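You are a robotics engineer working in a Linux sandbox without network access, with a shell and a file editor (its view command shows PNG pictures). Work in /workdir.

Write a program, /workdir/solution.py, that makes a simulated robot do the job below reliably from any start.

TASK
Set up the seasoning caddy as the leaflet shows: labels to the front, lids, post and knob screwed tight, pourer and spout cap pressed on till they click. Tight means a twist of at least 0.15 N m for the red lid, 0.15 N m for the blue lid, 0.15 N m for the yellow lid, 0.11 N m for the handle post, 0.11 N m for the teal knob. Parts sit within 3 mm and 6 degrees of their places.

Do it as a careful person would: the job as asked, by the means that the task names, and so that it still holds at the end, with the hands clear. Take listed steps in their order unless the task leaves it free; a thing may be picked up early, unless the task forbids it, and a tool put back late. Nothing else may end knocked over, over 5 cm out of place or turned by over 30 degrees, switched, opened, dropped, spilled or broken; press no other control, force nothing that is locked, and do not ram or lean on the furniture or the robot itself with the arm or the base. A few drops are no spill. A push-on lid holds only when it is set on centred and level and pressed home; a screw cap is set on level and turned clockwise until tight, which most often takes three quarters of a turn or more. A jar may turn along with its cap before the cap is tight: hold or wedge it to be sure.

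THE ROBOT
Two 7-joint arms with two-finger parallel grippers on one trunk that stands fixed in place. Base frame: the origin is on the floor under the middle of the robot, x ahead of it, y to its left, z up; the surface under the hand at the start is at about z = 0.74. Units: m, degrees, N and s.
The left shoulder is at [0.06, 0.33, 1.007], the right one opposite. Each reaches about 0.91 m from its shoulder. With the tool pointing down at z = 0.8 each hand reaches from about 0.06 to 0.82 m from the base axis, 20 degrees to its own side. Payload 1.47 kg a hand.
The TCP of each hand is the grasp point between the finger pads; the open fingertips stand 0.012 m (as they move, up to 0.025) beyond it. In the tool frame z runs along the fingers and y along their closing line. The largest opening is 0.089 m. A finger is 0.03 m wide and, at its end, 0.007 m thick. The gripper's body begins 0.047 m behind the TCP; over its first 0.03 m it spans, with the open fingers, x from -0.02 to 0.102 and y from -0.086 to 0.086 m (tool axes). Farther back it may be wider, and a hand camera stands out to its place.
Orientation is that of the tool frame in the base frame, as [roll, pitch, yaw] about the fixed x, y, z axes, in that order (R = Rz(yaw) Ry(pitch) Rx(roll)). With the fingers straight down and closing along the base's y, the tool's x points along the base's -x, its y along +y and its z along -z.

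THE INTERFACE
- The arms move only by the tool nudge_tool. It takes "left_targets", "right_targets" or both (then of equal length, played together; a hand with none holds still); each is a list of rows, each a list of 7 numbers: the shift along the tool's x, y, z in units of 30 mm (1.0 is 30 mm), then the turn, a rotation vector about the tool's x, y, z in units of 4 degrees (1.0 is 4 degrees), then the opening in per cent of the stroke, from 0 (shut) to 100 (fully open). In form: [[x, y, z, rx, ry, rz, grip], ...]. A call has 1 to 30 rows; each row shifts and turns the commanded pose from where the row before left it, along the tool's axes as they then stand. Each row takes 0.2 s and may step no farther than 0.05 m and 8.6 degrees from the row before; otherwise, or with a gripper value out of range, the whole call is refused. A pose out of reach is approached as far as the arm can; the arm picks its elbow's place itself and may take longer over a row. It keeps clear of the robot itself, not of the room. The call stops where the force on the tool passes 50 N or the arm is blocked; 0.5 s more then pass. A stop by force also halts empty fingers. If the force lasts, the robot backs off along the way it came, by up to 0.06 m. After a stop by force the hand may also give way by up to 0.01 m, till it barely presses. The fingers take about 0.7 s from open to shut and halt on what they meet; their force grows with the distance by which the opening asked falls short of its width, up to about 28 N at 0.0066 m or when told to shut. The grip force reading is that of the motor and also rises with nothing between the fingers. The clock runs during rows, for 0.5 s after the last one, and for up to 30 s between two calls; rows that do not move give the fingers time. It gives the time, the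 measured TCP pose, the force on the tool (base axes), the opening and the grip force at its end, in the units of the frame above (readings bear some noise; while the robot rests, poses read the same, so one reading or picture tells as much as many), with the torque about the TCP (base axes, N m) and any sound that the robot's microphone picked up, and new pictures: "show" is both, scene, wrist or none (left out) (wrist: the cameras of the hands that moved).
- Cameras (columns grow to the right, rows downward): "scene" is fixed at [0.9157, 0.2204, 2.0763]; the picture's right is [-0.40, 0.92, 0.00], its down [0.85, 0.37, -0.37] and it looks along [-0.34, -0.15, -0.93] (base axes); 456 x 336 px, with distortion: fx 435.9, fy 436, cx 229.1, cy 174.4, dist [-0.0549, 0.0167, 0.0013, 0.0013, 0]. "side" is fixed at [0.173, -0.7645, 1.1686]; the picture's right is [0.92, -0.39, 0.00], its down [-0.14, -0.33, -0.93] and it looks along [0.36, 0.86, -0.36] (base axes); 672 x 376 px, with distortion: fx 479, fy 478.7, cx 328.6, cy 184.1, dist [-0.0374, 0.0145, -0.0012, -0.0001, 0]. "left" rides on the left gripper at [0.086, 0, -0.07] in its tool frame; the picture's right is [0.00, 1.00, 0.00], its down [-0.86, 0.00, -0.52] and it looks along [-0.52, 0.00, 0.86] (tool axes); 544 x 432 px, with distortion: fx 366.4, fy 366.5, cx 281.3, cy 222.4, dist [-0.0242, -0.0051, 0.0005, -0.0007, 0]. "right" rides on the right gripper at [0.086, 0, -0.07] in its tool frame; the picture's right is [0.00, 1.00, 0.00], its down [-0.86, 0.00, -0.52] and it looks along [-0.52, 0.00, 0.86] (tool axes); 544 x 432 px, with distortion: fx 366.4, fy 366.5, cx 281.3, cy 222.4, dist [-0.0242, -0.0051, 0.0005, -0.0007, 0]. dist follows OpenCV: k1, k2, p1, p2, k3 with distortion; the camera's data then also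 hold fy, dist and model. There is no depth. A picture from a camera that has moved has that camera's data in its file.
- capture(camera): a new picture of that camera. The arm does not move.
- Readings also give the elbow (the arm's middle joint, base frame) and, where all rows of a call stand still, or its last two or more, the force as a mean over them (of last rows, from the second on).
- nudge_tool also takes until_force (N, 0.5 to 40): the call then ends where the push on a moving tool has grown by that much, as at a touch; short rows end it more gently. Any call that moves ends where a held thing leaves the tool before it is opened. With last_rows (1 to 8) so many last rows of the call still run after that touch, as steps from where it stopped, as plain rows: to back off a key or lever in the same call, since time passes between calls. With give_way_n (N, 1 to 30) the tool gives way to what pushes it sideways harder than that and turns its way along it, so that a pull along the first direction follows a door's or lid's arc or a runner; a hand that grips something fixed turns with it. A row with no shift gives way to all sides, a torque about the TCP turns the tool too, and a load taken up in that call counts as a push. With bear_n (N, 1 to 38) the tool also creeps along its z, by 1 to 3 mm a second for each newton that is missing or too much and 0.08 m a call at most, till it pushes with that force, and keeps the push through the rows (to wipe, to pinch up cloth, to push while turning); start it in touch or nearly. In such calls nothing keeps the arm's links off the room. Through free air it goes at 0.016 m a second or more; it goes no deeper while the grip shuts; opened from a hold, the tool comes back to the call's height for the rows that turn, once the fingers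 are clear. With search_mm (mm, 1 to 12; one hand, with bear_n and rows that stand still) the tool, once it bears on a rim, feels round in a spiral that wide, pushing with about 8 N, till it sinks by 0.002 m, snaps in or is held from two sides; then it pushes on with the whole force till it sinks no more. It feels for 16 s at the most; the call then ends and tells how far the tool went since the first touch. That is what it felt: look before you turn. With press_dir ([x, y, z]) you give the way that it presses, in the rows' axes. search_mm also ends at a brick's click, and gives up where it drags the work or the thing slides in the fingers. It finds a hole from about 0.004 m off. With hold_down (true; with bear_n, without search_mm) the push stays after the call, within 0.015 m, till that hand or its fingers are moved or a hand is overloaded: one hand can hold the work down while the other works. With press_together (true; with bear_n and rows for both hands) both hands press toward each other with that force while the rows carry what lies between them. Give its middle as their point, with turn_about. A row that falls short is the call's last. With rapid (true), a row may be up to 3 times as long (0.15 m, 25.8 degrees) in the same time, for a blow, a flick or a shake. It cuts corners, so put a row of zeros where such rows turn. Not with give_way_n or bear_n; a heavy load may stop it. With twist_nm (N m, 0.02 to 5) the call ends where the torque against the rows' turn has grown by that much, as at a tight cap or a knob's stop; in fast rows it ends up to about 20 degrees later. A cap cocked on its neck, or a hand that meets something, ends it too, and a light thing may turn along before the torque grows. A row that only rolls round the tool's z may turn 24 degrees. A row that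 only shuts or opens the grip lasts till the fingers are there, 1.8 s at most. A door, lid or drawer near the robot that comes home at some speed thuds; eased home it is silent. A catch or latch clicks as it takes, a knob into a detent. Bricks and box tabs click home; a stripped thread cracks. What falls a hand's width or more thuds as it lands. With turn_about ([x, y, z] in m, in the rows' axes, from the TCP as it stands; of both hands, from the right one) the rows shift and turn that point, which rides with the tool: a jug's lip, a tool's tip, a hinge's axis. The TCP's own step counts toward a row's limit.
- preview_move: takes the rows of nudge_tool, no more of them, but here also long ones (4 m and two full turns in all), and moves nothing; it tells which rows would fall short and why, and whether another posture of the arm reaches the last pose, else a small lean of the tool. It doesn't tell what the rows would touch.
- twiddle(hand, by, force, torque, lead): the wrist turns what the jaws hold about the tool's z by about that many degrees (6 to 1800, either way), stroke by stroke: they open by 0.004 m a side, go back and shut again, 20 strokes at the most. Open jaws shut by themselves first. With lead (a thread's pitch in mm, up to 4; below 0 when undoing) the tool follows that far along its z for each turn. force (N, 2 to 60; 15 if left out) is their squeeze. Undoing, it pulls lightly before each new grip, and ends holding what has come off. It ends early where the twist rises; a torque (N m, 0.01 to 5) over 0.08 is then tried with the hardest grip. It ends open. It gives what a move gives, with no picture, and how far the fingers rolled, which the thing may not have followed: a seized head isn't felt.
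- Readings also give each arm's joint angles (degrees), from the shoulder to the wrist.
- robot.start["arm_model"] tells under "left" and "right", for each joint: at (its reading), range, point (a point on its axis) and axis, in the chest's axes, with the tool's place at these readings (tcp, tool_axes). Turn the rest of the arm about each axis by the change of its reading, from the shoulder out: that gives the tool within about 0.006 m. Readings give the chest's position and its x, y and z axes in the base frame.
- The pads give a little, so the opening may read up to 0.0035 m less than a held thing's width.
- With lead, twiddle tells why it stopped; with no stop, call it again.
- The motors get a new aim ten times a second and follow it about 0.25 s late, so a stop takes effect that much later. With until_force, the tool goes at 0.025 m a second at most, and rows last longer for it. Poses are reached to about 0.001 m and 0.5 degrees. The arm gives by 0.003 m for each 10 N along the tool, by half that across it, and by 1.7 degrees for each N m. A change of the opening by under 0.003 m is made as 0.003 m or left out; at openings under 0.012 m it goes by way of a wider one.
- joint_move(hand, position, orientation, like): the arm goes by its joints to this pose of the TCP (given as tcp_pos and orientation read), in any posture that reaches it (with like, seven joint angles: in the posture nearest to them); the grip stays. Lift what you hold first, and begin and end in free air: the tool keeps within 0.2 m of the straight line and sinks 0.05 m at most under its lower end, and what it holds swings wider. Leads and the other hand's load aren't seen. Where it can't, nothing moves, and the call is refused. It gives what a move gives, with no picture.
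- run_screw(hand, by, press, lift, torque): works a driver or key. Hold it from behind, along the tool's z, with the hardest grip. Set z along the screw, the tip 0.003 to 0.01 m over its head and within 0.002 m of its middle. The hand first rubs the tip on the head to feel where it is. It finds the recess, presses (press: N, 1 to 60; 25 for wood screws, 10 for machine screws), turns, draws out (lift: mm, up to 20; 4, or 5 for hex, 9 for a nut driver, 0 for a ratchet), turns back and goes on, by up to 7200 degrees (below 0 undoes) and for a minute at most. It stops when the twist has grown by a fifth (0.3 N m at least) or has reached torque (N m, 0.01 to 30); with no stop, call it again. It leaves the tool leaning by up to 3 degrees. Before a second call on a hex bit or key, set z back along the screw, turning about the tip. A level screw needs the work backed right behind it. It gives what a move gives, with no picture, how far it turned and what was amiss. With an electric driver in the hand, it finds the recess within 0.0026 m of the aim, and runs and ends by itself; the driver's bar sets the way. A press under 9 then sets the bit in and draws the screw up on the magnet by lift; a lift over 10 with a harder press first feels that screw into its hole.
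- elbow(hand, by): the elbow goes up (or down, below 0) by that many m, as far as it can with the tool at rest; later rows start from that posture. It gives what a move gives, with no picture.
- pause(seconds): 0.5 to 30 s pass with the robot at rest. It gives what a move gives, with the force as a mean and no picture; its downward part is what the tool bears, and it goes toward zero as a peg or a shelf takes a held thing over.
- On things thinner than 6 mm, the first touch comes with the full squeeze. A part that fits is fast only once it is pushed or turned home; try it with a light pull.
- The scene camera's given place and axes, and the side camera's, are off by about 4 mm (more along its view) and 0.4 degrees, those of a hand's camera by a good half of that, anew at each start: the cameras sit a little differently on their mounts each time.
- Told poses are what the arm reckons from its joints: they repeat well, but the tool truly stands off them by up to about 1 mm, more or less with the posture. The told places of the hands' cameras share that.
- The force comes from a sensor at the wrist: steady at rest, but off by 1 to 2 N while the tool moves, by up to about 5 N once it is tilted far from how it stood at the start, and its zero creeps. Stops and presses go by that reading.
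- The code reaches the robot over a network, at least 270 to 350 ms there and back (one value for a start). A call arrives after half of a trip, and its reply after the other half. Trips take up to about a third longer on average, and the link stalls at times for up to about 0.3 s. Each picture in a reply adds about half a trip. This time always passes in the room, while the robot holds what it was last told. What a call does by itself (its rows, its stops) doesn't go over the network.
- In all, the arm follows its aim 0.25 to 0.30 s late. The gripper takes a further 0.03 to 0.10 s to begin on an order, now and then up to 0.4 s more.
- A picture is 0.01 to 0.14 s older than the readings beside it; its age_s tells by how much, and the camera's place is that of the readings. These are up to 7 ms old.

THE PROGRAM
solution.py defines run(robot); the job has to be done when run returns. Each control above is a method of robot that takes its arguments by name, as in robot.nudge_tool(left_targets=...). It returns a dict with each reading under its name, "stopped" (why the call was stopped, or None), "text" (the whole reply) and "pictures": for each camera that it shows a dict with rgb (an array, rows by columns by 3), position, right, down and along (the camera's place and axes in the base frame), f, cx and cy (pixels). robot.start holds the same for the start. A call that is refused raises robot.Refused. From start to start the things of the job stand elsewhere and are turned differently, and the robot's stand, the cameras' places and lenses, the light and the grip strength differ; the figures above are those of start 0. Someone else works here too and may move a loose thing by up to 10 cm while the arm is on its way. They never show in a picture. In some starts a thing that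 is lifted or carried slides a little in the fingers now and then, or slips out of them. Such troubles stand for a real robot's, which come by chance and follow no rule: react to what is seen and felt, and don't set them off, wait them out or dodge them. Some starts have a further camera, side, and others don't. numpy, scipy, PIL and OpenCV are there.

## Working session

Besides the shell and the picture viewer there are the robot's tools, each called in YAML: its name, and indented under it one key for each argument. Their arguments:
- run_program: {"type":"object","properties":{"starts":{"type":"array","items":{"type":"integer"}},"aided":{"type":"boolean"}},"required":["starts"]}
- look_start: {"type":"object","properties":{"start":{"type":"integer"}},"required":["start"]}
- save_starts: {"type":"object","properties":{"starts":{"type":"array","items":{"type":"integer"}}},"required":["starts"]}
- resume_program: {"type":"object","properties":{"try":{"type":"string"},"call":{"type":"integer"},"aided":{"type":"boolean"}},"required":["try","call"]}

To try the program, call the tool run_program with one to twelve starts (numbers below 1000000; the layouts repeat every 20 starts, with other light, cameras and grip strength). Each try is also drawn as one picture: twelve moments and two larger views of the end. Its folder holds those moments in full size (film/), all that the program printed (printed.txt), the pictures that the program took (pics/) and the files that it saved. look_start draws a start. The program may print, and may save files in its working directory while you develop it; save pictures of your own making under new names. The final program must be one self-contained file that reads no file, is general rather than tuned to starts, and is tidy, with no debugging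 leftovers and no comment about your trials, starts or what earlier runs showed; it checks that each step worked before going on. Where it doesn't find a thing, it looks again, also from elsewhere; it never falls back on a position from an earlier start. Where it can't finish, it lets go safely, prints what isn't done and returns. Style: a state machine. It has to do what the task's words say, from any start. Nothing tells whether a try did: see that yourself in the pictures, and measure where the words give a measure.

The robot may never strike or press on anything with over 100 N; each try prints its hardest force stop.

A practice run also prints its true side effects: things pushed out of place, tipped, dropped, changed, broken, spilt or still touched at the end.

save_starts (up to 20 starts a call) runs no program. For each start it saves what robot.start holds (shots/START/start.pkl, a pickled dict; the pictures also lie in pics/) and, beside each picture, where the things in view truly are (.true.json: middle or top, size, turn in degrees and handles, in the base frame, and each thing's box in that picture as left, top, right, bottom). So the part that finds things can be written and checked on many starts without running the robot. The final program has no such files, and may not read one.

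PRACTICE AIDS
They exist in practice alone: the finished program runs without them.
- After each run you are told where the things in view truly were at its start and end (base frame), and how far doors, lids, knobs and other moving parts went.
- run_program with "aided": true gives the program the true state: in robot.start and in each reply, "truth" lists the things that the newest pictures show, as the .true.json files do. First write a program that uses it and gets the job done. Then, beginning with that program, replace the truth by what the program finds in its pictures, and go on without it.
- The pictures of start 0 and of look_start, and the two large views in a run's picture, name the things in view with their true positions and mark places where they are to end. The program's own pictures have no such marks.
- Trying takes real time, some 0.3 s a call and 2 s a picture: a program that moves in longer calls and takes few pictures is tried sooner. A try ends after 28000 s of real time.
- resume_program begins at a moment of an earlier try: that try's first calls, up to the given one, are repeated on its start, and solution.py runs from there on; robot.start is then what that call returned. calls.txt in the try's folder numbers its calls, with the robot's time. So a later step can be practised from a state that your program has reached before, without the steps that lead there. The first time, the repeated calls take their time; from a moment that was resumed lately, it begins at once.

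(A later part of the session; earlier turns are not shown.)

run_program:
  starts: [0,5,12,4,1,2,3,7]
  aided: true

```text
start 0: the program ran to its end; ended at 1294 s after 492 calls; force stops 0; side effects: none; picture: runs/024_start0/film.png
truly, at the start (base frame, m): bamboo caddy base middle [0.631, 0.003, 0.769], turned -91.0 degrees; garlic shaker middle [0.404, 0.266, 0.783], turned 2.0 degrees; sifter top middle [0.494, 0.294, 0.748], turned -67.0 degrees; salt shaker middle [0.53, 0.221, 0.783], turned 51.0 degrees; sifter top middle [0.521, -0.037, 0.748], turned 5.0 degrees; pepper shaker middle [0.502, 0.423, 0.783], turned -24.0 degrees; sifter top middle [0.461, -0.206, 0.748], turned -143.0 degrees; oyster sauce cruet middle [0.629, 0.253, 0.796], turned -1.0 degrees; teal spice spoon middle [0.521, -0.386, 0.802], turned -115.0 degrees; red lid middle [0.454, -0.076, 0.752], turned -128.0 degrees; blue lid middle [0.444, -0.001, 0.752], turned -115.0 degrees; yellow lid middle [0.472, 0.101, 0.752], turned 63.0 degrees; green pourer middle [0.585, -0.201, 0.759], turned 55.0 degrees; black spout cap middle [0.515, -0.174, 0.751], turned -69.0 degrees; handle post middle [0.535, -0.123, 0.811], turned -72.0 degrees; teal knob middle [0.58, -0.268, 0.757], turned 10.0 degrees
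truly, at the end (base frame, m): bamboo caddy base middle [0.631, 0.003, 0.769], turned -91.0 degrees; garlic shaker middle [0.634, 0.128, 0.793], turned -94.0 degrees; sifter top middle [0.633, 0.128, 0.836], turned -70.0 degrees; salt shaker middle [0.632, 0.058, 0.793], turned -94.0 degrees; sifter top middle [0.629, -0.052, 0.836], turned 1.0 degrees; pepper shaker middle [0.63, -0.052, 0.793], turned -94.0 degrees; sifter top middle [0.632, 0.058, 0.836], turned -57.0 degrees; oyster sauce cruet middle [0.629, -0.122, 0.806], turned -91.0 degrees; teal spice spoon middle [0.597, 0.004, 0.827], turned -91.0 degrees; red lid middle [0.634, 0.128, 0.836], turned 35.0 degrees; blue lid middle [0.632, 0.058, 0.836], turned 47.0 degrees; yellow lid middle [0.63, -0.052, 0.836], turned 167.0 degrees; green pourer middle [0.629, -0.122, 0.869], turned 85.0 degrees; black spout cap middle [0.629, -0.122, 0.885], turned -99.0 degrees; handle post middle [0.651, 0.003, 0.841], turned -43.0 degrees; teal knob middle [0.651, 0.003, 0.917], turned 98.0 degrees
The caddy is set up.

start 5: the program ran to its end; ended at 1356 s after 494 calls; force stops 0; side effects: none; picture: runs/024_start5/film.png
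truly, at the start (base frame, m): bamboo caddy base middle [0.586, 0.134, 0.769], turned -90.0 degrees; garlic shaker middle [0.454, 0.466, 0.783], turned 11.0 degrees; sifter top middle [0.672, 0.436, 0.748], turned -85.0 degrees; salt shaker middle [0.587, 0.432, 0.783], turned 20.0 degrees; sifter top middle [0.487, 0.283, 0.748], turned -134.0 degrees; pepper shaker middle [0.688, 0.079, 0.783], turned 161.0 degrees; sifter top middle [0.676, -0.069, 0.748], turned -27.0 degrees; oyster sauce cruet middle [0.396, 0.321, 0.796], turned 77.0 degrees; teal spice spoon middle [0.488, -0.255, 0.802], turned -82.0 degrees; red lid middle [0.428, 0.031, 0.752], turned -63.0 degrees; blue lid middle [0.403, 0.104, 0.752], turned -107.0 degrees; yellow lid middle [0.438, 0.209, 0.752], turned -125.0 degrees; green pourer middle [0.519, -0.085, 0.759], turned -52.0 degrees; black spout cap middle [0.432, -0.034, 0.751], turned -106.0 degrees; handle post middle [0.687, -0.015, 0.811], turned -88.0 degrees; teal knob middle [0.405, -0.109, 0.757], turned -13.0 degrees
truly, at the end (base frame, m): bamboo caddy base middle [0.586, 0.134, 0.769], turned -90.0 degrees; garlic shaker middle [0.587, 0.259, 0.793], turned -93.0 degrees; sifter top middle [0.586, 0.19, 0.836], turned -120.0 degrees; salt shaker middle [0.587, 0.189, 0.793], turned -93.0 degrees; sifter top middle [0.587, 0.259, 0.836], turned -103.0 degrees; pepper shaker middle [0.586, 0.079, 0.793], turned -93.0 degrees; sifter top middle [0.587, 0.079, 0.836], turned 0.0 degrees; oyster sauce cruet middle [0.586, 0.009, 0.806], turned -90.0 degrees; teal spice spoon middle [0.553, 0.134, 0.827], turned -90.0 degrees; red lid middle [0.587, 0.259, 0.836], turned 103.0 degrees; blue lid middle [0.587, 0.189,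 0.836], turned 88.0 degrees; yellow lid middle [0.586, 0.079, 0.836], turned 38.0 degrees; green pourer middle [0.586, 0.009, 0.869], turned -83.0 degrees; black spout cap middle [0.586, 0.009, 0.885], turned -107.0 degrees; handle post middle [0.606, 0.134, 0.841], turned -88.0 degrees; teal knob middle [0.606, 0.134, 0.917], turned 17.0 degrees
The caddy is set up.

start 12: the program ran to its end; ended at 1301 s after 538 calls; force stops 0; side effects: none; picture: runs/024_start12/film.png
truly, at the start (base frame, m): bamboo caddy base middle [0.52, 0.032, 0.769], turned -82.0 degrees; garlic shaker middle [0.441, 0.509, 0.783], turned -111.0 degrees; sifter top middle [0.327, 0.494, 0.748], turned 82.0 degrees; salt shaker middle [0.391, 0.381, 0.783], turned 20.0 degrees; sifter top middle [0.277, -0.219, 0.748], turned 178.0 degrees; pepper shaker middle [0.567, 0.317, 0.783], turned -160.0 degrees; sifter top middle [0.468, 0.3, 0.748], turned 75.0 degrees; oyster sauce cruet middle [0.496, 0.43, 0.796], turned 101.0 degrees; teal spice spoon middle [0.412, -0.276, 0.802], turned -85.0 degrees; red lid middle [0.402, -0.012, 0.752], turned -98.0 degrees; blue lid middle [0.305, 0.027, 0.752], turned 61.0 degrees; yellow lid middle [0.379, 0.122, 0.752], turned -92.0 degrees; green pourer middle [0.389, -0.079, 0.759], turned -75.0 degrees; black spout cap middle [0.338, -0.12, 0.749], turned -72.0 degrees; handle post middle [0.581, -0.22, 0.811], turned -99.0 degrees; teal knob middle [0.375, -0.18, 0.757], turned -71.0 degrees
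truly, at the end (base frame, m): bamboo caddy base middle [0.52, 0.033, 0.769], turned -82.0 degrees; garlic shaker middle [0.502, 0.156, 0.793], turned -84.0 degrees; sifter top middle [0.529, -0.022, 0.836], turned 130.0 degrees; salt shaker middle [0.513, 0.087, 0.793], turned -84.0 degrees; sifter top middle [0.513, 0.087, 0.836], turned -93.0 degrees; pepper shaker middle [0.528, -0.022, 0.793], turned -84.0 degrees; sifter top middle [0.502, 0.157, 0.836], turned 51.0 degrees; oyster sauce cruet middle [0.539, -0.091, 0.806], turned -82.0 degrees; teal spice spoon middle [0.412, -0.276, 0.802], turned -85.0 degrees; red lid middle [0.502, 0.156, 0.836], turned 73.0 degrees; blue lid middle [0.513, 0.087, 0.836], turned -129.0 degrees; yellow lid middle [0.528, -0.022, 0.836], turned 110.0 degrees; green pourer middle [0.539, -0.091, 0.869], turned -70.0 degrees; black spout cap middle [0.324, -0.12, 0.749], turned -143.0 degrees; handle post middle [0.581, -0.22, 0.811], turned -99.0 degrees; teal knob middle [0.375, -0.18, 0.757], turned -71.0 degrees
Trouble in 'seat': the yellow lid doesn't go into the pepper
Trouble in 'seat': the yellow lid doesn't go into the pepper
Trouble in 'grasp': the fingers don't have the cap by its width
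Trouble in 'grasp': the fingers don't have the cap by its width
Trouble in 'grasp': the fingers don't have the cap by its width
Trouble in 'grasp': the fingers don't have the cap by its width
Trouble in 'grasp': the fingers don't have the cap by its width
Trouble in 'grasp': the fingers don't have the cap by its width
Trouble in 'grasp': the fingers don't have the cap by its width
Not done: cap on the pourer, post on the caddy, knob on the post, spoon on the caddy.

start 4: the program ran to its end; ended at 1394 s after 532 calls; force stops 0; side effects: none; picture: runs/024_start4/film.png
truly, at the start (base frame, m): bamboo caddy base middle [0.61, 0.126, 0.769], turned 91.0 degrees; garlic shaker middle [0.439, 0.348, 0.783], turned -12.0 degrees; sifter top middle [0.543, -0.154, 0.748], turned -85.0 degrees; salt shaker middle [0.65, 0.408, 0.783], turned 82.0 degrees; sifter top middle [0.476, -0.009, 0.748], turned 38.0 degrees; pepper shaker middle [0.564, 0.366, 0.783], turned 17.0 degrees; sifter top middle [0.501, 0.092, 0.748], turned -10.0 degrees; oyster sauce cruet middle [0.391, 0.218, 0.796], turned -33.0 degrees; teal spice spoon middle [0.504, -0.274, 0.802], turned -115.0 degrees; red lid middle [0.44, -0.087, 0.752], turned -68.0 degrees; blue lid middle [0.433, 0.059, 0.752], turned -88.0 degrees; yellow lid middle [0.394, 0.143, 0.752], turned -109.0 degrees; green pourer middle [0.504, -0.078, 0.759], turned -76.0 degrees; black spout cap middle [0.347, -0.12, 0.751], turned -77.0 degrees; handle post middle [0.654, -0.151, 0.811], turned -122.0 degrees; teal knob middle [0.415, -0.18, 0.757], turned -68.0 degrees
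truly, at the end (base frame, m): bamboo caddy base middle [0.61, 0.126, 0.769], turned 91.0 degrees; garlic shaker middle [0.611, 0.001, 0.793], turned 89.0 degrees; sifter top middle [0.609, 0.181, 0.836], turned -26.0 degrees; salt shaker middle [0.61, 0.071, 0.793], turned 88.0 degrees; sifter top middle [0.611, 0.001, 0.836], turned 29.0 degrees; pepper shaker middle [0.609, 0.181, 0.793], turned 88.0 degrees; sifter top middle [0.61, 0.071, 0.836], turned -43.0 degrees; oyster sauce cruet middle [0.609, 0.25, 0.806], turned 91.0 degrees; teal spice spoon middle [0.642, 0.126, 0.827], turned 91.0 degrees; red lid middle [0.611, 0.001, 0.836], turned 131.0 degrees; blue lid middle [0.61, 0.071, 0.836], turned 46.0 degrees; yellow lid middle [0.609, 0.181, 0.836], turned 57.0 degrees; green pourer middle [0.609, 0.25, 0.869], turned -14.0 degrees; black spout cap middle [0.609, 0.25, 0.885], turned -14.0 degrees; handle post middle [0.59, 0.126, 0.841], turned -62.0 degrees; teal knob middle [0.59, 0.126, 0.917], turned -67.0 degrees
The caddy is set up.

start 1: the program ran to its end; ended at 1427 s after 583 calls; force stops 0; side effects: none; picture: runs/024_start1/film.png
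truly, at the start (base frame, m): bamboo caddy base middle [0.498, 0.049, 0.769], turned 93.0 degrees; garlic shaker middle [0.307, 0.164, 0.783], turned 80.0 degrees; sifter top middle [0.647, 0.263, 0.748], turned -164.0 degrees; salt shaker middle [0.413, 0.351, 0.783], turned -154.0 degrees; sifter top middle [0.608, 0.128, 0.748], turned 142.0 degrees; pepper shaker middle [0.388, 0.152, 0.783], turned -106.0 degrees; sifter top middle [0.3, -0.237, 0.748], turned 111.0 degrees; oyster sauce cruet middle [0.328, 0.359, 0.796], turned 159.0 degrees; teal spice spoon middle [0.319, -0.316, 0.802], turned -71.0 degrees; red lid middle [0.462, -0.207, 0.752], turned 5.0 degrees; blue lid middle [0.333, 0.005, 0.752], turned -66.0 degrees; yellow lid middle [0.344, 0.079, 0.752], turned -73.0 degrees; green pourer middle [0.409, -0.146, 0.759], turned -94.0 degrees; black spout cap middle [0.403, -0.1, 0.751], turned -104.0 degrees; handle post middle [0.603, -0.223, 0.811], turned -73.0 degrees; teal knob middle [0.365, -0.226, 0.757], turned -113.0 degrees
truly, at the end (base frame, m): bamboo caddy base middle [0.498, 0.049, 0.769], turned 93.0 degrees; garlic shaker middle [0.505, -0.076, 0.793], turned 91.0 degrees; sifter top middle [0.501, -0.005, 0.836], turned -152.0 degrees; salt shaker middle [0.501, -0.006, 0.793], turned 91.0 degrees; sifter top middle [0.495, 0.104, 0.836], turned 155.0 degrees; pepper shaker middle [0.496, 0.104, 0.793], turned 91.0 degrees; sifter top middle [0.505, -0.076, 0.836], turned 172.0 degrees; oyster sauce cruet middle [0.492, 0.174, 0.806], turned 93.0 degrees; teal spice spoon middle [0.319, -0.316, 0.802], turned -71.0 degrees; red lid middle [0.505, -0.076, 0.836], turned 171.0 degrees; blue lid middle [0.501, -0.006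, 0.836], turned 129.0 degrees; yellow lid middle [0.496, 0.104, 0.836], turned 93.0 degrees; green pourer middle [0.492, 0.174, 0.869], turned -91.0 degrees; black spout cap middle [0.404, -0.1, 0.751], turned -101.0 degrees; handle post middle [0.603, -0.223, 0.811], turned -73.0 degrees; teal knob middle [0.394, -0.32, 0.757], turned -116.0 degrees
Trouble in 'grasp': stopped in row 7 (left hand): the held thing left the tool; the commanded pose is now the measured one
Trouble in 'seat': the blue lid doesn't go into the salt
Trouble in 'seat': the blue lid doesn't go into the salt
Trouble in 'seat': the cap doesn't go into the pourer
Trouble in 'seat': the cap doesn't go into the pourer
Trouble in 'seat': the cap doesn't go into the pourer
Trouble in 'seat': the cap doesn't go into the pourer
Trouble in 'seat': the cap doesn't go into the pourer
Trouble in 'seat': the cap doesn't go into the pourer
Trouble in 'seat': the cap doesn't go into the pourer
Not done: cap on the pourer, post on the caddy, knob on the post, spoon on the caddy.

start 2: the program ran to its end; ended at 299 s after 155 calls; force stops 0; side effects: none; picture: runs/024_start2/film.png
truly, at the start (base frame, m): bamboo caddy base middle [0.656, -0.044, 0.769], turned -91.0 degrees; garlic shaker middle [0.616, 0.2, 0.783], turned -138.0 degrees; sifter top middle [0.554, -0.01, 0.748], turned 88.0 degrees; salt shaker middle [0.518, 0.298, 0.783], turned -62.0 degrees; sifter top middle [0.352, -0.038, 0.748], turned -75.0 degrees; pepper shaker middle [0.445, 0.385, 0.783], turned 156.0 degrees; sifter top middle [0.542, 0.121, 0.748], turned 5.0 degrees; oyster sauce cruet middle [0.735, 0.331, 0.796], turned 48.0 degrees; teal spice spoon middle [0.481, -0.313, 0.802],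 turned -95.0 degrees; red lid middle [0.412, -0.04, 0.752], turned -90.0 degrees; blue lid middle [0.486, 0.005, 0.752], turned -118.0 degrees; yellow lid middle [0.466, 0.125, 0.752], turned -65.0 degrees; green pourer middle [0.517, -0.151, 0.759], turned 160.0 degrees; black spout cap middle [0.548, -0.069, 0.749], turned 10.0 degrees; handle post middle [0.626, -0.277, 0.811], turned -75.0 degrees; teal knob middle [0.45, -0.23, 0.757], turned -79.0 degrees
truly, at the end (base frame, m): bamboo caddy base middle [0.656, -0.044, 0.769], turned -91.0 degrees; garlic shaker middle [0.658, 0.081, 0.793], turned -91.0 degrees; sifter top middle [0.554, -0.01, 0.748], turned 88.0 degrees; salt shaker middle [0.658, 0.012, 0.793], turned -91.0 degrees; sifter top middle [0.352, -0.038, 0.748], turned -75.0 degrees; pepper shaker middle [0.445, 0.385, 0.783], turned 156.0 degrees; sifter top middle [0.542, 0.121, 0.748], turned 5.0 degrees; oyster sauce cruet middle [0.42, 0.051, 0.796], turned -91.0 degrees; teal spice spoon middle [0.481, -0.313, 0.802], turned -95.0 degrees; red lid middle [0.412, -0.04, 0.752], turned -90.0 degrees; blue lid middle [0.486, 0.005, 0.752], turned -118.0 degrees; yellow lid middle [0.466, 0.125, 0.752], turned -65.0 degrees; green pourer middle [0.517, -0.151, 0.759], turned 160.0 degrees; black spout cap middle [0.548, -0.069, 0.749], turned 10.0 degrees; handle post middle [0.626, -0.277, 0.811], turned -75.0 degrees; teal knob middle [0.45, -0.23, 0.757], turned -79.0 degrees
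Trouble in 'carry': joint_move was refused: it found no way there; nothing moved
Trouble in 'carry': joint_move was refused: it found no way there; nothing moved
Trouble in 'carry': joint_move was refused: it found no way there; nothing moved
Trouble in 'carry': joint_move was refused: it found no way there; nothing moved
Trouble in 'carry': joint_move was refused: it found no way there; nothing moved
Trouble in 'carry': joint_move was refused: it found no way there; nothing moved
Trouble in 'carry': joint_move was refused: it found no way there; nothing moved
Not done: cruet on the caddy, pepper on the caddy, sifter on the garlic, sifter on the salt, sifter on the pepper, red lid on the garlic, blue lid on the salt, yellow lid on the pepper, pourer on the cruet, cap on the pourer, post on the caddy, knob on the post, spoon on the caddy.

start 3: the program ran to its end; ended at 1515 s after 567 calls; force stops 0; side effects: none; picture: runs/024_start3/film.png
truly, at the start (base frame, m): bamboo caddy base middle [0.529, 0.061, 0.769], turned -83.0 degrees; garlic shaker middle [0.323, 0.423, 0.783], turned -124.0 degrees; sifter top middle [0.59, 0.274, 0.748], turned 102.0 degrees; salt shaker middle [0.406, 0.132, 0.783], turned -93.0 degrees; sifter top middle [0.354, -0.158, 0.748], turned -123.0 degrees; pepper shaker middle [0.37, 0.33, 0.783], turned 119.0 degrees; sifter top middle [0.459, 0.272, 0.748], turned 155.0 degrees; oyster sauce cruet middle [0.529, 0.39, 0.796], turned -81.0 degrees; teal spice spoon middle [0.304, -0.303, 0.802], turned -83.0 degrees; red lid middle [0.299, -0.006, 0.752], turned -117.0 degrees; blue lid middle [0.304, 0.104, 0.752], turned -93.0 degrees; yellow lid middle [0.297, 0.191, 0.752], turned -22.0 degrees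; green pourer middle [0.406, -0.034, 0.759], turned -117.0 degrees; black spout cap middle [0.453, -0.198, 0.751], turned -123.0 degrees; handle post middle [0.54, -0.138, 0.811], turned -111.0 degrees; teal knob middle [0.537, -0.258, 0.757], turned -82.0 degrees
truly, at the end (base frame, m): bamboo caddy base middle [0.529, 0.061, 0.769], turned -83.0 degrees; garlic shaker middle [0.515, 0.185, 0.793], turned -85.0 degrees; sifter top middle [0.523, 0.116, 0.836], turned 78.0 degrees; salt shaker middle [0.523, 0.116, 0.793], turned -86.0 degrees; sifter top middle [0.536, 0.006, 0.836], turned -179.0 degrees; pepper shaker middle [0.536, 0.006, 0.793], turned -86.0 degrees; sifter top middle [0.515, 0.186, 0.836], turned 168.0 degrees; oyster sauce cruet middle [0.544, -0.064, 0.806], turned -84.0 degrees; teal spice spoon middle [0.496, 0.057, 0.827], turned -83.0 degrees; red lid middle [0.515, 0.185, 0.836], turned 53.0 degrees; blue lid middle [0.523, 0.116, 0.836], turned 77.0 degrees; yellow lid middle [0.536, 0.006, 0.836], turned 148.0 degrees; green pourer middle [0.544, -0.064, 0.869], turned -109.0 degrees; black spout cap middle [0.544, -0.064, 0.885], turned -116.0 degrees; handle post middle [0.549, 0.063, 0.841], turned -104.0 degrees; teal knob middle [0.549, 0.063, 0.917], turned -16.0 degrees
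Trouble in 'seat': the red lid doesn't go into the garlic
The spoon is turned the wrong way, so it is taken out again.
The spoon is turned the wrong way, so it is taken out again.
The caddy is set up.

start 7: the program ran to its end; ended at 958 s after 406 calls; force stops 1, the hardest at 53 N; side effects: caddy garlic is still touched; caddy lid0 is still touched; picture: runs/024_start7/film.png
truly, at the start (base frame, m): bamboo caddy base middle [0.595, -0.013, 0.769], turned -100.0 degrees; garlic shaker middle [0.348, 0.385, 0.783], turned 156.0 degrees; sifter top middle [0.467, 0.075, 0.748], turned -13.0 degrees; salt shaker middle [0.438, 0.436, 0.783], turned -166.0 degrees; sifter top middle [0.339, -0.2, 0.748], turned -30.0 degrees; pepper shaker middle [0.399, 0.244, 0.783], turned -179.0 degrees; sifter top middle [0.357, -0.384, 0.748], turned 59.0 degrees; oyster sauce cruet middle [0.512, 0.246, 0.796], turned 89.0 degrees; teal spice spoon middle [0.365, -0.299, 0.802], turned -77.0 degrees; red lid middle [0.372, -0.061, 0.752], turned -124.0 degrees; blue lid middle [0.397, 0.044, 0.752], turned -91.0 degrees; yellow lid middle [0.368, 0.153, 0.752], turned -80.0 degrees; green pourer middle [0.435, -0.146, 0.759], turned -96.0 degrees; black spout cap middle [0.437, -0.05, 0.751], turned -116.0 degrees; handle post middle [0.573, -0.241, 0.811], turned -101.0 degrees; teal knob middle [0.461, -0.26, 0.757], turned -70.0 degrees
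truly, at the end (base frame, m): bamboo caddy base middle [0.585, -0.008, 0.769], turned -102.0 degrees; garlic shaker middle [0.309, 0.3, 1.028], turned -124.0 degrees; sifter top middle [0.597, 0.045, 0.836], turned -29.0 degrees; salt shaker middle [0.596, 0.046, 0.793], turned -104.0 degrees; sifter top middle [0.574, -0.063, 0.836], turned -71.0 degrees; pepper shaker middle [0.574, -0.063, 0.793], turned -102.0 degrees; sifter top middle [0.298, 0.3, 1.07], turned 5.0 degrees; oyster sauce cruet middle [0.56, -0.13, 0.806], turned -102.0 degrees; teal spice spoon middle [0.365, -0.299, 0.802], turned -77.0 degrees; red lid middle [0.297, 0.3, 1.074], turned -102.0 degrees; blue lid middle [0.596, 0.046, 0.836], turned 92.0 degrees; yellow lid middle [0.368, 0.153, 0.752], turned -80.0 degrees; green pourer middle [0.435, -0.146, 0.759], turned -96.0 degrees; black spout cap middle [0.437, -0.05, 0.751], turned -116.0 degrees; handle post middle [0.573, -0.241, 0.811], turned -101.0 degrees; teal knob middle [0.461, -0.26, 0.757], turned -70.0 degrees
Trouble in 'seat': the pepper doesn't go into the caddy
Trouble in 'seat': the red lid doesn't go into the garlic
Trouble in 'seat': the red lid doesn't go into the garlic
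Trouble in 'seat': the red lid doesn't go into the garlic
Trouble in 'seat': the red lid doesn't go into the garlic
Trouble in 'seat': the red lid doesn't go into the garlic
Trouble in 'seat': the red lid doesn't go into the garlic
Trouble in 'seat': the red lid doesn't go into the garlic
Could not set the red lid down: stopped in row 11 (left hand): the force on the tool passed its limit at 53 N (the readings are from after the stop); the commanded pose is now the measured one
Not done: red lid on the garlic, yellow lid on the pepper, pourer on the cruet, cap on the pourer, post on the caddy, knob on the post, spoon on the caddy.
```

View /workdir/runs/024_start0/film.png

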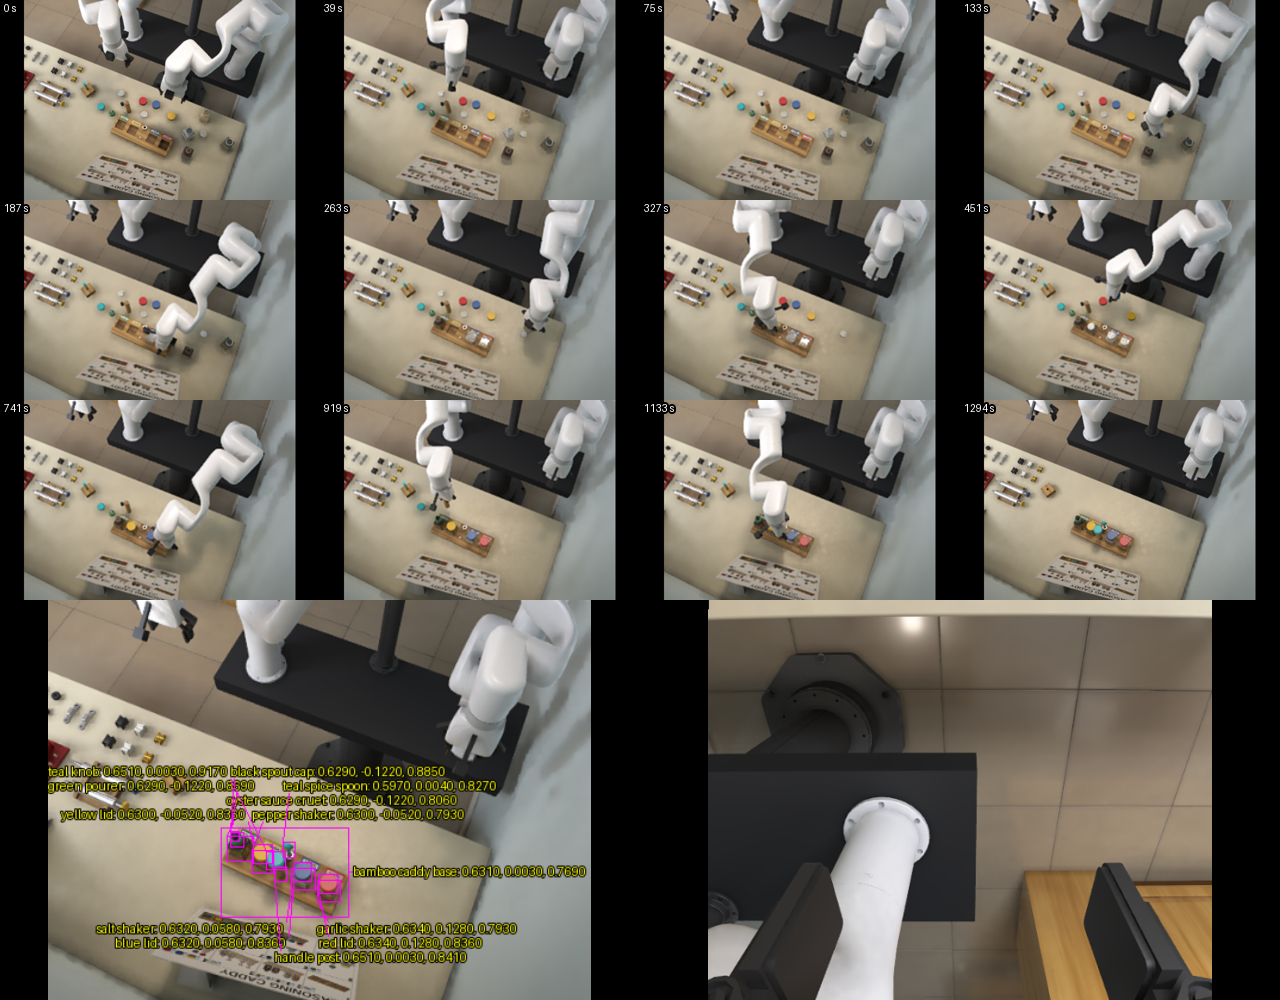

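```bash
cd /workdir; ls runs/024_start0; grep -h KEYS runs/024_*/log.txt | head -1; grep -h "torques" runs/024_*/log.txt | cut -c1-200; cat runs/024_start0/printed.txt | tail -5
```

```text
calls.txt
film
film.png
log.txt
pics
printed.txt
snap058.pkl
snap078.pkl
snap099.pkl
snap119.pkl
snap140.pkl
snap165.pkl
snap191.pkl
snap215.pkl
snap261.pkl
snap299.pkl
snap325.pkl
snap362.pkl
snap401.pkl
snap430.pkl
snap456.pkl
snap488.pkl
solution.py
start.pkl
views.pkl
 261    543     torques [0.01 0.01 0.01 0.06 0.25 0.26 0.29 0.21 0.3  0.3  0.33 0.27 0.35 0.33 0.36 0.36 0.36 0.36 0.36 0.4 ]
 299    655     torques [0.01 0.01 0.22 0.26 0.22 0.29 0.21 0.29 0.31 0.23 0.3  0.32 0.26 0.31 0.34 0.37]
 325    750     torques [0.01 0.02 0.02 0.38]
 430   1030     torques [0.02 0.22 0.2  0.21 0.21 0.21 0.22 0.32]
 456   1231     torques [0.01 0.45]
 308    678     torques [0.   0.01 0.   0.03 0.33 0.31 0.23 0.31 0.31 0.26 0.31 0.31 0.34 0.29 0.35 0.27 0.36]
 339    787     torques [0.   0.02 0.04 0.4 ]
 423   1024     torques [0.01 0.02 0.07 0.07 0.32 0.22 0.27 0.29 0.23 0.31 0.32 0.26 0.3  0.34 0.27 0.32 0.35 0.33 0.39]
 288    638     torques [-0.01  0.    0.    0.18  0.24  0.26  0.19  0.26  0.2   0.27  0.27  0.29  0.24  0.28  0.32  0.32  0.24  0.31  0.33  0.34  0.38]
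 339    805     torques [0.   0.04 0.14 0.43]
 376    917     torques [-0.01  0.    0.02  0.32  0.25  0.17  0.31  0.28  0.23  0.31  0.31  0.34  0.23  0.3   0.32  0.34  0.36]
 263    587     torques [0.01 0.01 0.   0.   0.26 0.3  0.34 0.34 0.35 0.31 0.34 0.36 0.39]
 320    764     torques [0.   0.02 0.04 0.23 0.25 0.29 0.23 0.27 0.23 0.26 0.29 0.24 0.28 0.32 0.26 0.33 0.32 0.27 0.35 0.42]
 355    864     torques [0.   0.   0.23 0.33 0.27 0.22 0.28 0.32 0.25 0.3  0.31 0.34 0.3  0.36]
 457   1147     torques [-0.01  0.25  0.34]
 482   1346     torques [-0.01  0.38]
 279    594     torques [0.01 0.03 0.01 0.19 0.29 0.26 0.2  0.29 0.32 0.23 0.31 0.29 0.27 0.35 0.36 0.29 0.32 0.35 0.36 0.36 0.39]
 317    704     torques [-0.03 -0.02  0.03  0.21  0.22  0.23  0.19  0.29  0.17  0.32  0.36]
 351    804     torques [0.   0.03 0.22 0.31 0.32 0.27 0.34 0.34 0.36]
 462   1094     torques [-0.03  0.16  0.16  0.16  0.16  0.16  0.16  0.22  0.4 ]
 491   1313     torques [0.   0.39]
 252    549     torques [0.01 0.02 0.05 0.2  0.25 0.3  0.29 0.23 0.31 0.33 0.27 0.34 0.36 0.3  0.34 0.33 0.34 0.36 0.38]
 279    648     torques [0.   0.   0.   0.01 0.44]
 304    746     torques [0.01 0.01 0.01 0.31 0.37]
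 431   1077     torques [0.01 0.26 0.29 0.2  0.31]
 457   1281     torques [-0.01  0.52]
 305    676     torques [0.   0.01 0.04 0.28 0.27 0.2  0.27 0.27 0.22 0.28 0.23 0.29 0.31 0.35 0.27 0.31 0.34 0.34 0.4 ]
The caddy is set up.
```

```bash
cd /workdir; for s in 12 1 3; do echo "=== $s"; grep -n -B16 -m1 "lid doesn't go" runs/024_start$s/log.txt | cut -c1-190; done; echo; grep -A45 -m1 "lid doesn't go" runs/024_start12/log.txt | cut -c1-190
```

```text
=== 12
187- 288    638 approach yellow lid left tilt 0 yaw -60 q [ 33.  -0.  -0. 146.  -0.  34. -27.]
188- 292    644     refit yellow lid 0.73 shown 0.49 moved [-0.   0.4] err [ 1.  -0.  -0.8] tilt 0.0/0.0 dyaw 0.0
189- 293    648     MISS [-1.2  0.2  0.5]
190- 295    650     refit yellow lid 0.54 shown 0.46 moved [-0.6 -0.1] err [ 0.4 -0.1 -0.8] tilt 0.0/0.0 dyaw 0.0
191- 295    650     refit yellow lid 0.57 shown 0.46 moved [ 0.1 -0.1] err [ 0.5 -0.2 -0.8] tilt 0.0/0.0 dyaw 0.0
192- 297    655     nudge_tool {'until_force': 4.0}  [] z 0.7687 op 0.0619 F [0. 0. 0.] Mz 0.01
193- 297    655 grasp yellow lid left
194- 300    660 carry yellow lid left
195- 303    666 seat yellow lid left tilt 0 yaw -21 q [37. 26. -1. 93.  0. 61. 15.]
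196- 304    667     hold off 0.0 x 0.5 z 28.8 err [ 0.8  0.2 -1.3] tilt 0.0/0.0 dyaw 0.0
197- 304    667     refit blue lid 0.67 shown 0.14 moved [ 3.1 -0.8] err [ 4.3  0.  -0.8] tilt 0.0/0.0 dyaw 0.0
198- 304    667     refit sifter 0.38 shown 0.28 moved [ 3.7 -1.4] err [5.  0.  0.5] tilt 0.0/0.0 dyaw 0.0
199- 306    672     nudge_tool {'until_force': 5} stopped in row 11 (left hand): the force on the tool changed by as muc [] z 0.8732 op 0.0439 F [0. 0. 1.] Mz 0.00
200- 307    674     nudge_tool {'bear_n': 7}  [] z 0.8731 op 0.0439 F [0. 1. 7.] Mz -0.01
201- 308    691     nudge_tool {'bear_n': 10, 'search_mm': 5}  [] z 0.8727 op 0.0439 F [ 1. -0.  8.] Mz 0.02
202- 309    692     hold off 0.0 x 0.5 z 28.8 err [ 1.   0.6 -0.8] tilt 1.2/2.0 dyaw 0.0
203: 309    692 PRINT Trouble in 'seat': the yellow lid doesn't go into the pepper
=== 1
223- 340    789     MISS [ 0.9 -0.8  0.2]
224- 348    804     refit blue lid 0.71 shown 0.49 moved [-1.8 -0.3] err [-1.6 -0.3 -0.8] tilt 0.0/0.0 dyaw 0.0
225- 348    804     refit cap 0.24 shown 0.26 moved [0. 0.] err [ 1.4  1.7 -2.3] tilt 90.0/0.0 dyaw -0.0
226- 350    808     refit blue lid 0.69 shown 0.45 moved [ 1.5 -0.4] err [-0.1 -0.7 -0.8] tilt 0.0/0.0 dyaw 0.0
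227- 350    808     refit blue lid 0.68 shown 0.45 moved [-0.  0.] err [-0.1 -0.7 -0.8] tilt 0.0/0.0 dyaw 0.0
228- 352    813     nudge_tool {'until_force': 4.0}  [] z 0.7685 op 0.0620 F [-1.  0. -0.] Mz 0.00
229- 352    813 grasp blue lid right
230- 355    818     MISS [-0.7 -0.8 -0.6]
231- 356    820 carry blue lid right
232- 359    825 seat blue lid right tilt 0 yaw 64 q [ 34.  18.   3. 104.  -1.  58. -27.]
233- 360    826     hold off 0.0 x -0.4 z 28.8 err [-0.1 -0.2 -0.9] tilt 0.1/0.0 dyaw 0.0
234- 360    826     refit sifter 0.48 shown 0.25 moved [2.9 4.7] err [2.4 5.  0.5] tilt 0.0/0.0 dyaw 0.0
235- 362    831     nudge_tool {'until_force': 5} stopped in row 11 (right hand): the force on the tool changed by as mu [] z 0.8737 op 0.0435 F [-1.  0.  0.] Mz 0.00
236- 363    833     nudge_tool {'bear_n': 7}  [] z 0.8736 op 0.0435 F [-2. -1.  7.] Mz 0.00
237- 364    850     nudge_tool {'bear_n': 10, 'search_mm': 5}  [] z 0.8739 op 0.0435 F [-2.  1.  6.] Mz -0.02
238- 365    851     hold off 0.0 x -0.4 z 28.8 err [ 0.4  0.2 -0.6] tilt 0.4/4.0 dyaw 0.0
239: 365    851 PRINT Trouble in 'seat': the blue lid doesn't go into the salt
=== 3
183- 263    587 approach red lid left tilt 0 yaw -60 q [ 46.   5.   8. 140.  -1.  35.  -5.]
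184- 267    595     refit red lid 0.72 shown 0.49 moved [ 0.9 -1.4] err [ 0.6 -1.6 -0.8] tilt 0.0/0.0 dyaw -0.0
185- 268    598     MISS [-0.5  1.   0.8]
186- 270    601     refit red lid 0.69 shown 0.46 moved [-1.   0.5] err [-0.4 -1.  -0.8] tilt 0.0/0.0 dyaw -0.0
187- 270    601     refit red lid 0.68 shown 0.46 moved [-0.  0.] err [-0.4 -1.  -0.8] tilt 0.0/0.0 dyaw -0.0
188- 272    606     nudge_tool {'until_force': 4.0}  [] z 0.7682 op 0.0619 F [-0. -0. -0.] Mz 0.00
189- 272    606 grasp red lid left
190- 275    611 carry red lid left
191- 278    618     MISS [ 0.9  0.7 -0.7]
192- 279    619 seat red lid left tilt 0 yaw -54 q [ 17.   6.   1. 121.  -0.  53. -36.]
193- 280    620     hold off 0.0 x 0.1 z 28.4 err [-0.4 -0.4 -0.5] tilt 0.4/0.0 dyaw 0.0
194- 280    620     refit sifter 0.45 shown 0.29 moved [ 2.8 -3.3] err [ 3.8 -5.4  0.5] tilt 0.0/0.0 dyaw 0.0
195- 282    625     nudge_tool {'until_force': 5} stopped in row 11 (left hand): the force on the tool changed by as muc [] z 0.8732 op 0.0440 F [-0. -0.  0.] Mz 0.00
196- 283    626     nudge_tool {'bear_n': 7}  [] z 0.8730 op 0.0440 F [-1.  0.  5.] Mz 0.00
197- 284    644     nudge_tool {'bear_n': 10, 'search_mm': 5}  [] z 0.8728 op 0.0440 F [-2. -0.  9.] Mz 0.01
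198- 285    645     hold off 0.0 x 0.1 z 28.4 err [ 0.3 -0.  -0.4] tilt 0.7/2.0 dyaw -0.0
199: 285    645 PRINT Trouble in 'seat': the red lid doesn't go into the garlic

 309    692 PRINT Trouble in 'seat': the yellow lid doesn't go into the pepper
 309    692 recover yellow lid left
 311    696     MISS [-0.9  0.9 -5.8]
 312    697 choose yellow lid left
 312    697 carry yellow lid left
 315    702 seat yellow lid left tilt 0 yaw -21 q [37. 26. -0. 92.  0. 62. 15.]
 316    702     hold off 0.0 x 0.5 z 28.8 err [ 0.6  0.4 -0.4] tilt 0.0/2.0 dyaw 0.0
 318    707     nudge_tool {'until_force': 5} stopped in row 11 (left hand): the force on the tool changed by as muc [] z 0.8728 op 0.0439 F [1. 0. 1.] Mz 0.01
 319    709     nudge_tool {'bear_n': 7}  [] z 0.8727 op 0.0439 F [-1.  1.  7.] Mz 0.02
 320    726     nudge_tool {'bear_n': 10, 'search_mm': 5}  [] z 0.8725 op 0.0439 F [-1.  2.  8.] Mz 0.00
 321    727     hold off 1.1 x 0.9 z 27.8 err [ 1.6  0.7 -0. ] tilt 0.5/3.0 dyaw 0.0
 321    727 PRINT Trouble in 'seat': the yellow lid doesn't go into the pepper
 321    727 recover yellow lid left
 323    731     MISS [-0.9  0.  -4.8]
 324    732 choose yellow lid left
 324    732 carry yellow lid left
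 327    737 seat yellow lid left tilt 0 yaw -21 q [37. 27. -0. 92.  0. 62. 15.]
 328    738     hold off 0.0 x 0.9 z 27.8 err [ 1.8  0.3 -0.1] tilt 0.3/2.0 dyaw 0.0
 328    738     refit sifter 0.23 shown 0.21 moved [0. 0.] err [ 5.8 -0.4  0.5] tilt 0.0/0.0 dyaw 0.0
 330    742     nudge_tool {'until_force': 5} stopped in row 11 (left hand): the force on the tool changed by as muc [] z 0.8724 op 0.0439 F [1. 0. 1.] Mz 0.01
 331    744     nudge_tool {'bear_n': 7}  [] z 0.8721 op 0.0439 F [1. 0. 7.] Mz 0.00
 332    756     nudge_tool {'bear_n': 10, 'search_mm': 5} stopped in row 3 (left hand): it sank and bears again, or is held from [] z 0.8582 op 0.0439 F [ 1. -0.  0.] Mz 0.00
 332    756 screw yellow lid left
 333    795     twiddle {'by': 1080} the twist at the wrist rose to the torque asked for ['fingers rolled: 509.0'] z 0.8567 op 0.0648 F [0. 0. 0.] Mz 0.00
 333    795 tighten yellow lid left
 339    805     torques [0.   0.04 0.14 0.43]
 339    805 tick_off yellow lid left
 339    805 PRINT Done: yellow lid on the pepper.
 339    805 choose  left
 339    805 inspect blue lid left
 339    805 plan blue lid left
 339    805 approach blue lid left tilt 0 yaw -120 q [ 49.   1.   2. 144.  -0.  34. -69.]
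 343    812     refit blue lid 0.67 shown 0.49 moved [-3.2 -0.3] err [-0.1 -0.1 -0.8] tilt 0.0/0.0 dyaw 0.0
 343    812     refit pourer 0.58 shown 0.43 moved [-3.3 -1.2] err [-0.3 -0.2  0. ] tilt 0.0/0.0 dyaw 0.0
 345    816     refit blue lid 0.54 shown 0.45 moved [-0.3  0.3] err [-0.4  0.2 -0.8] tilt 0.0/0.0 dyaw 0.0
 345    816     refit blue lid 0.53 shown 0.45 moved [ 0. -0.] err [-0.4  0.2 -0.8] tilt 0.0/0.0 dyaw 0.0
 347    821     nudge_tool {'until_force': 4.0}  [] z 0.7685 op 0.0619 F [0. 0. 0.] Mz 0.00
 347    821 grasp blue lid left
 350    826 carry blue lid left
 353    833 seat blue lid left tilt 0 yaw -112 q [ 29.  12.  -0. 113.  -0.  55. -84.]
 354    834     hold off 0.0 x 0.6 z 28.5 err [ 0.2 -0.6 -0.9] tilt 0.0/0.0 dyaw -0.0
 356    840     nudge_tool {'until_force': 5} stopped in row 18 (left hand): the force on the tool changed by as muc [] z 0.8578 op 0.0439 F [-0. -0. -0.] Mz 0.00
 356    840 screw blue lid left
 357    888     twiddle {'by': 1080} the twist at the wrist rose to the torque asked for ['fingers rolled: 544.0'] z 0.8537 op 0.0655 F [ 0.  0. -0.] Mz -0.01
 357    888 tighten blue lid left
 376    917     torques [-0.01  0.    0.02  0.32  0.25  0.17  0.31  0.28  0.23  0.31  0.31  0.34  0.23  0.3   0.32  0.34  0.36]
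```

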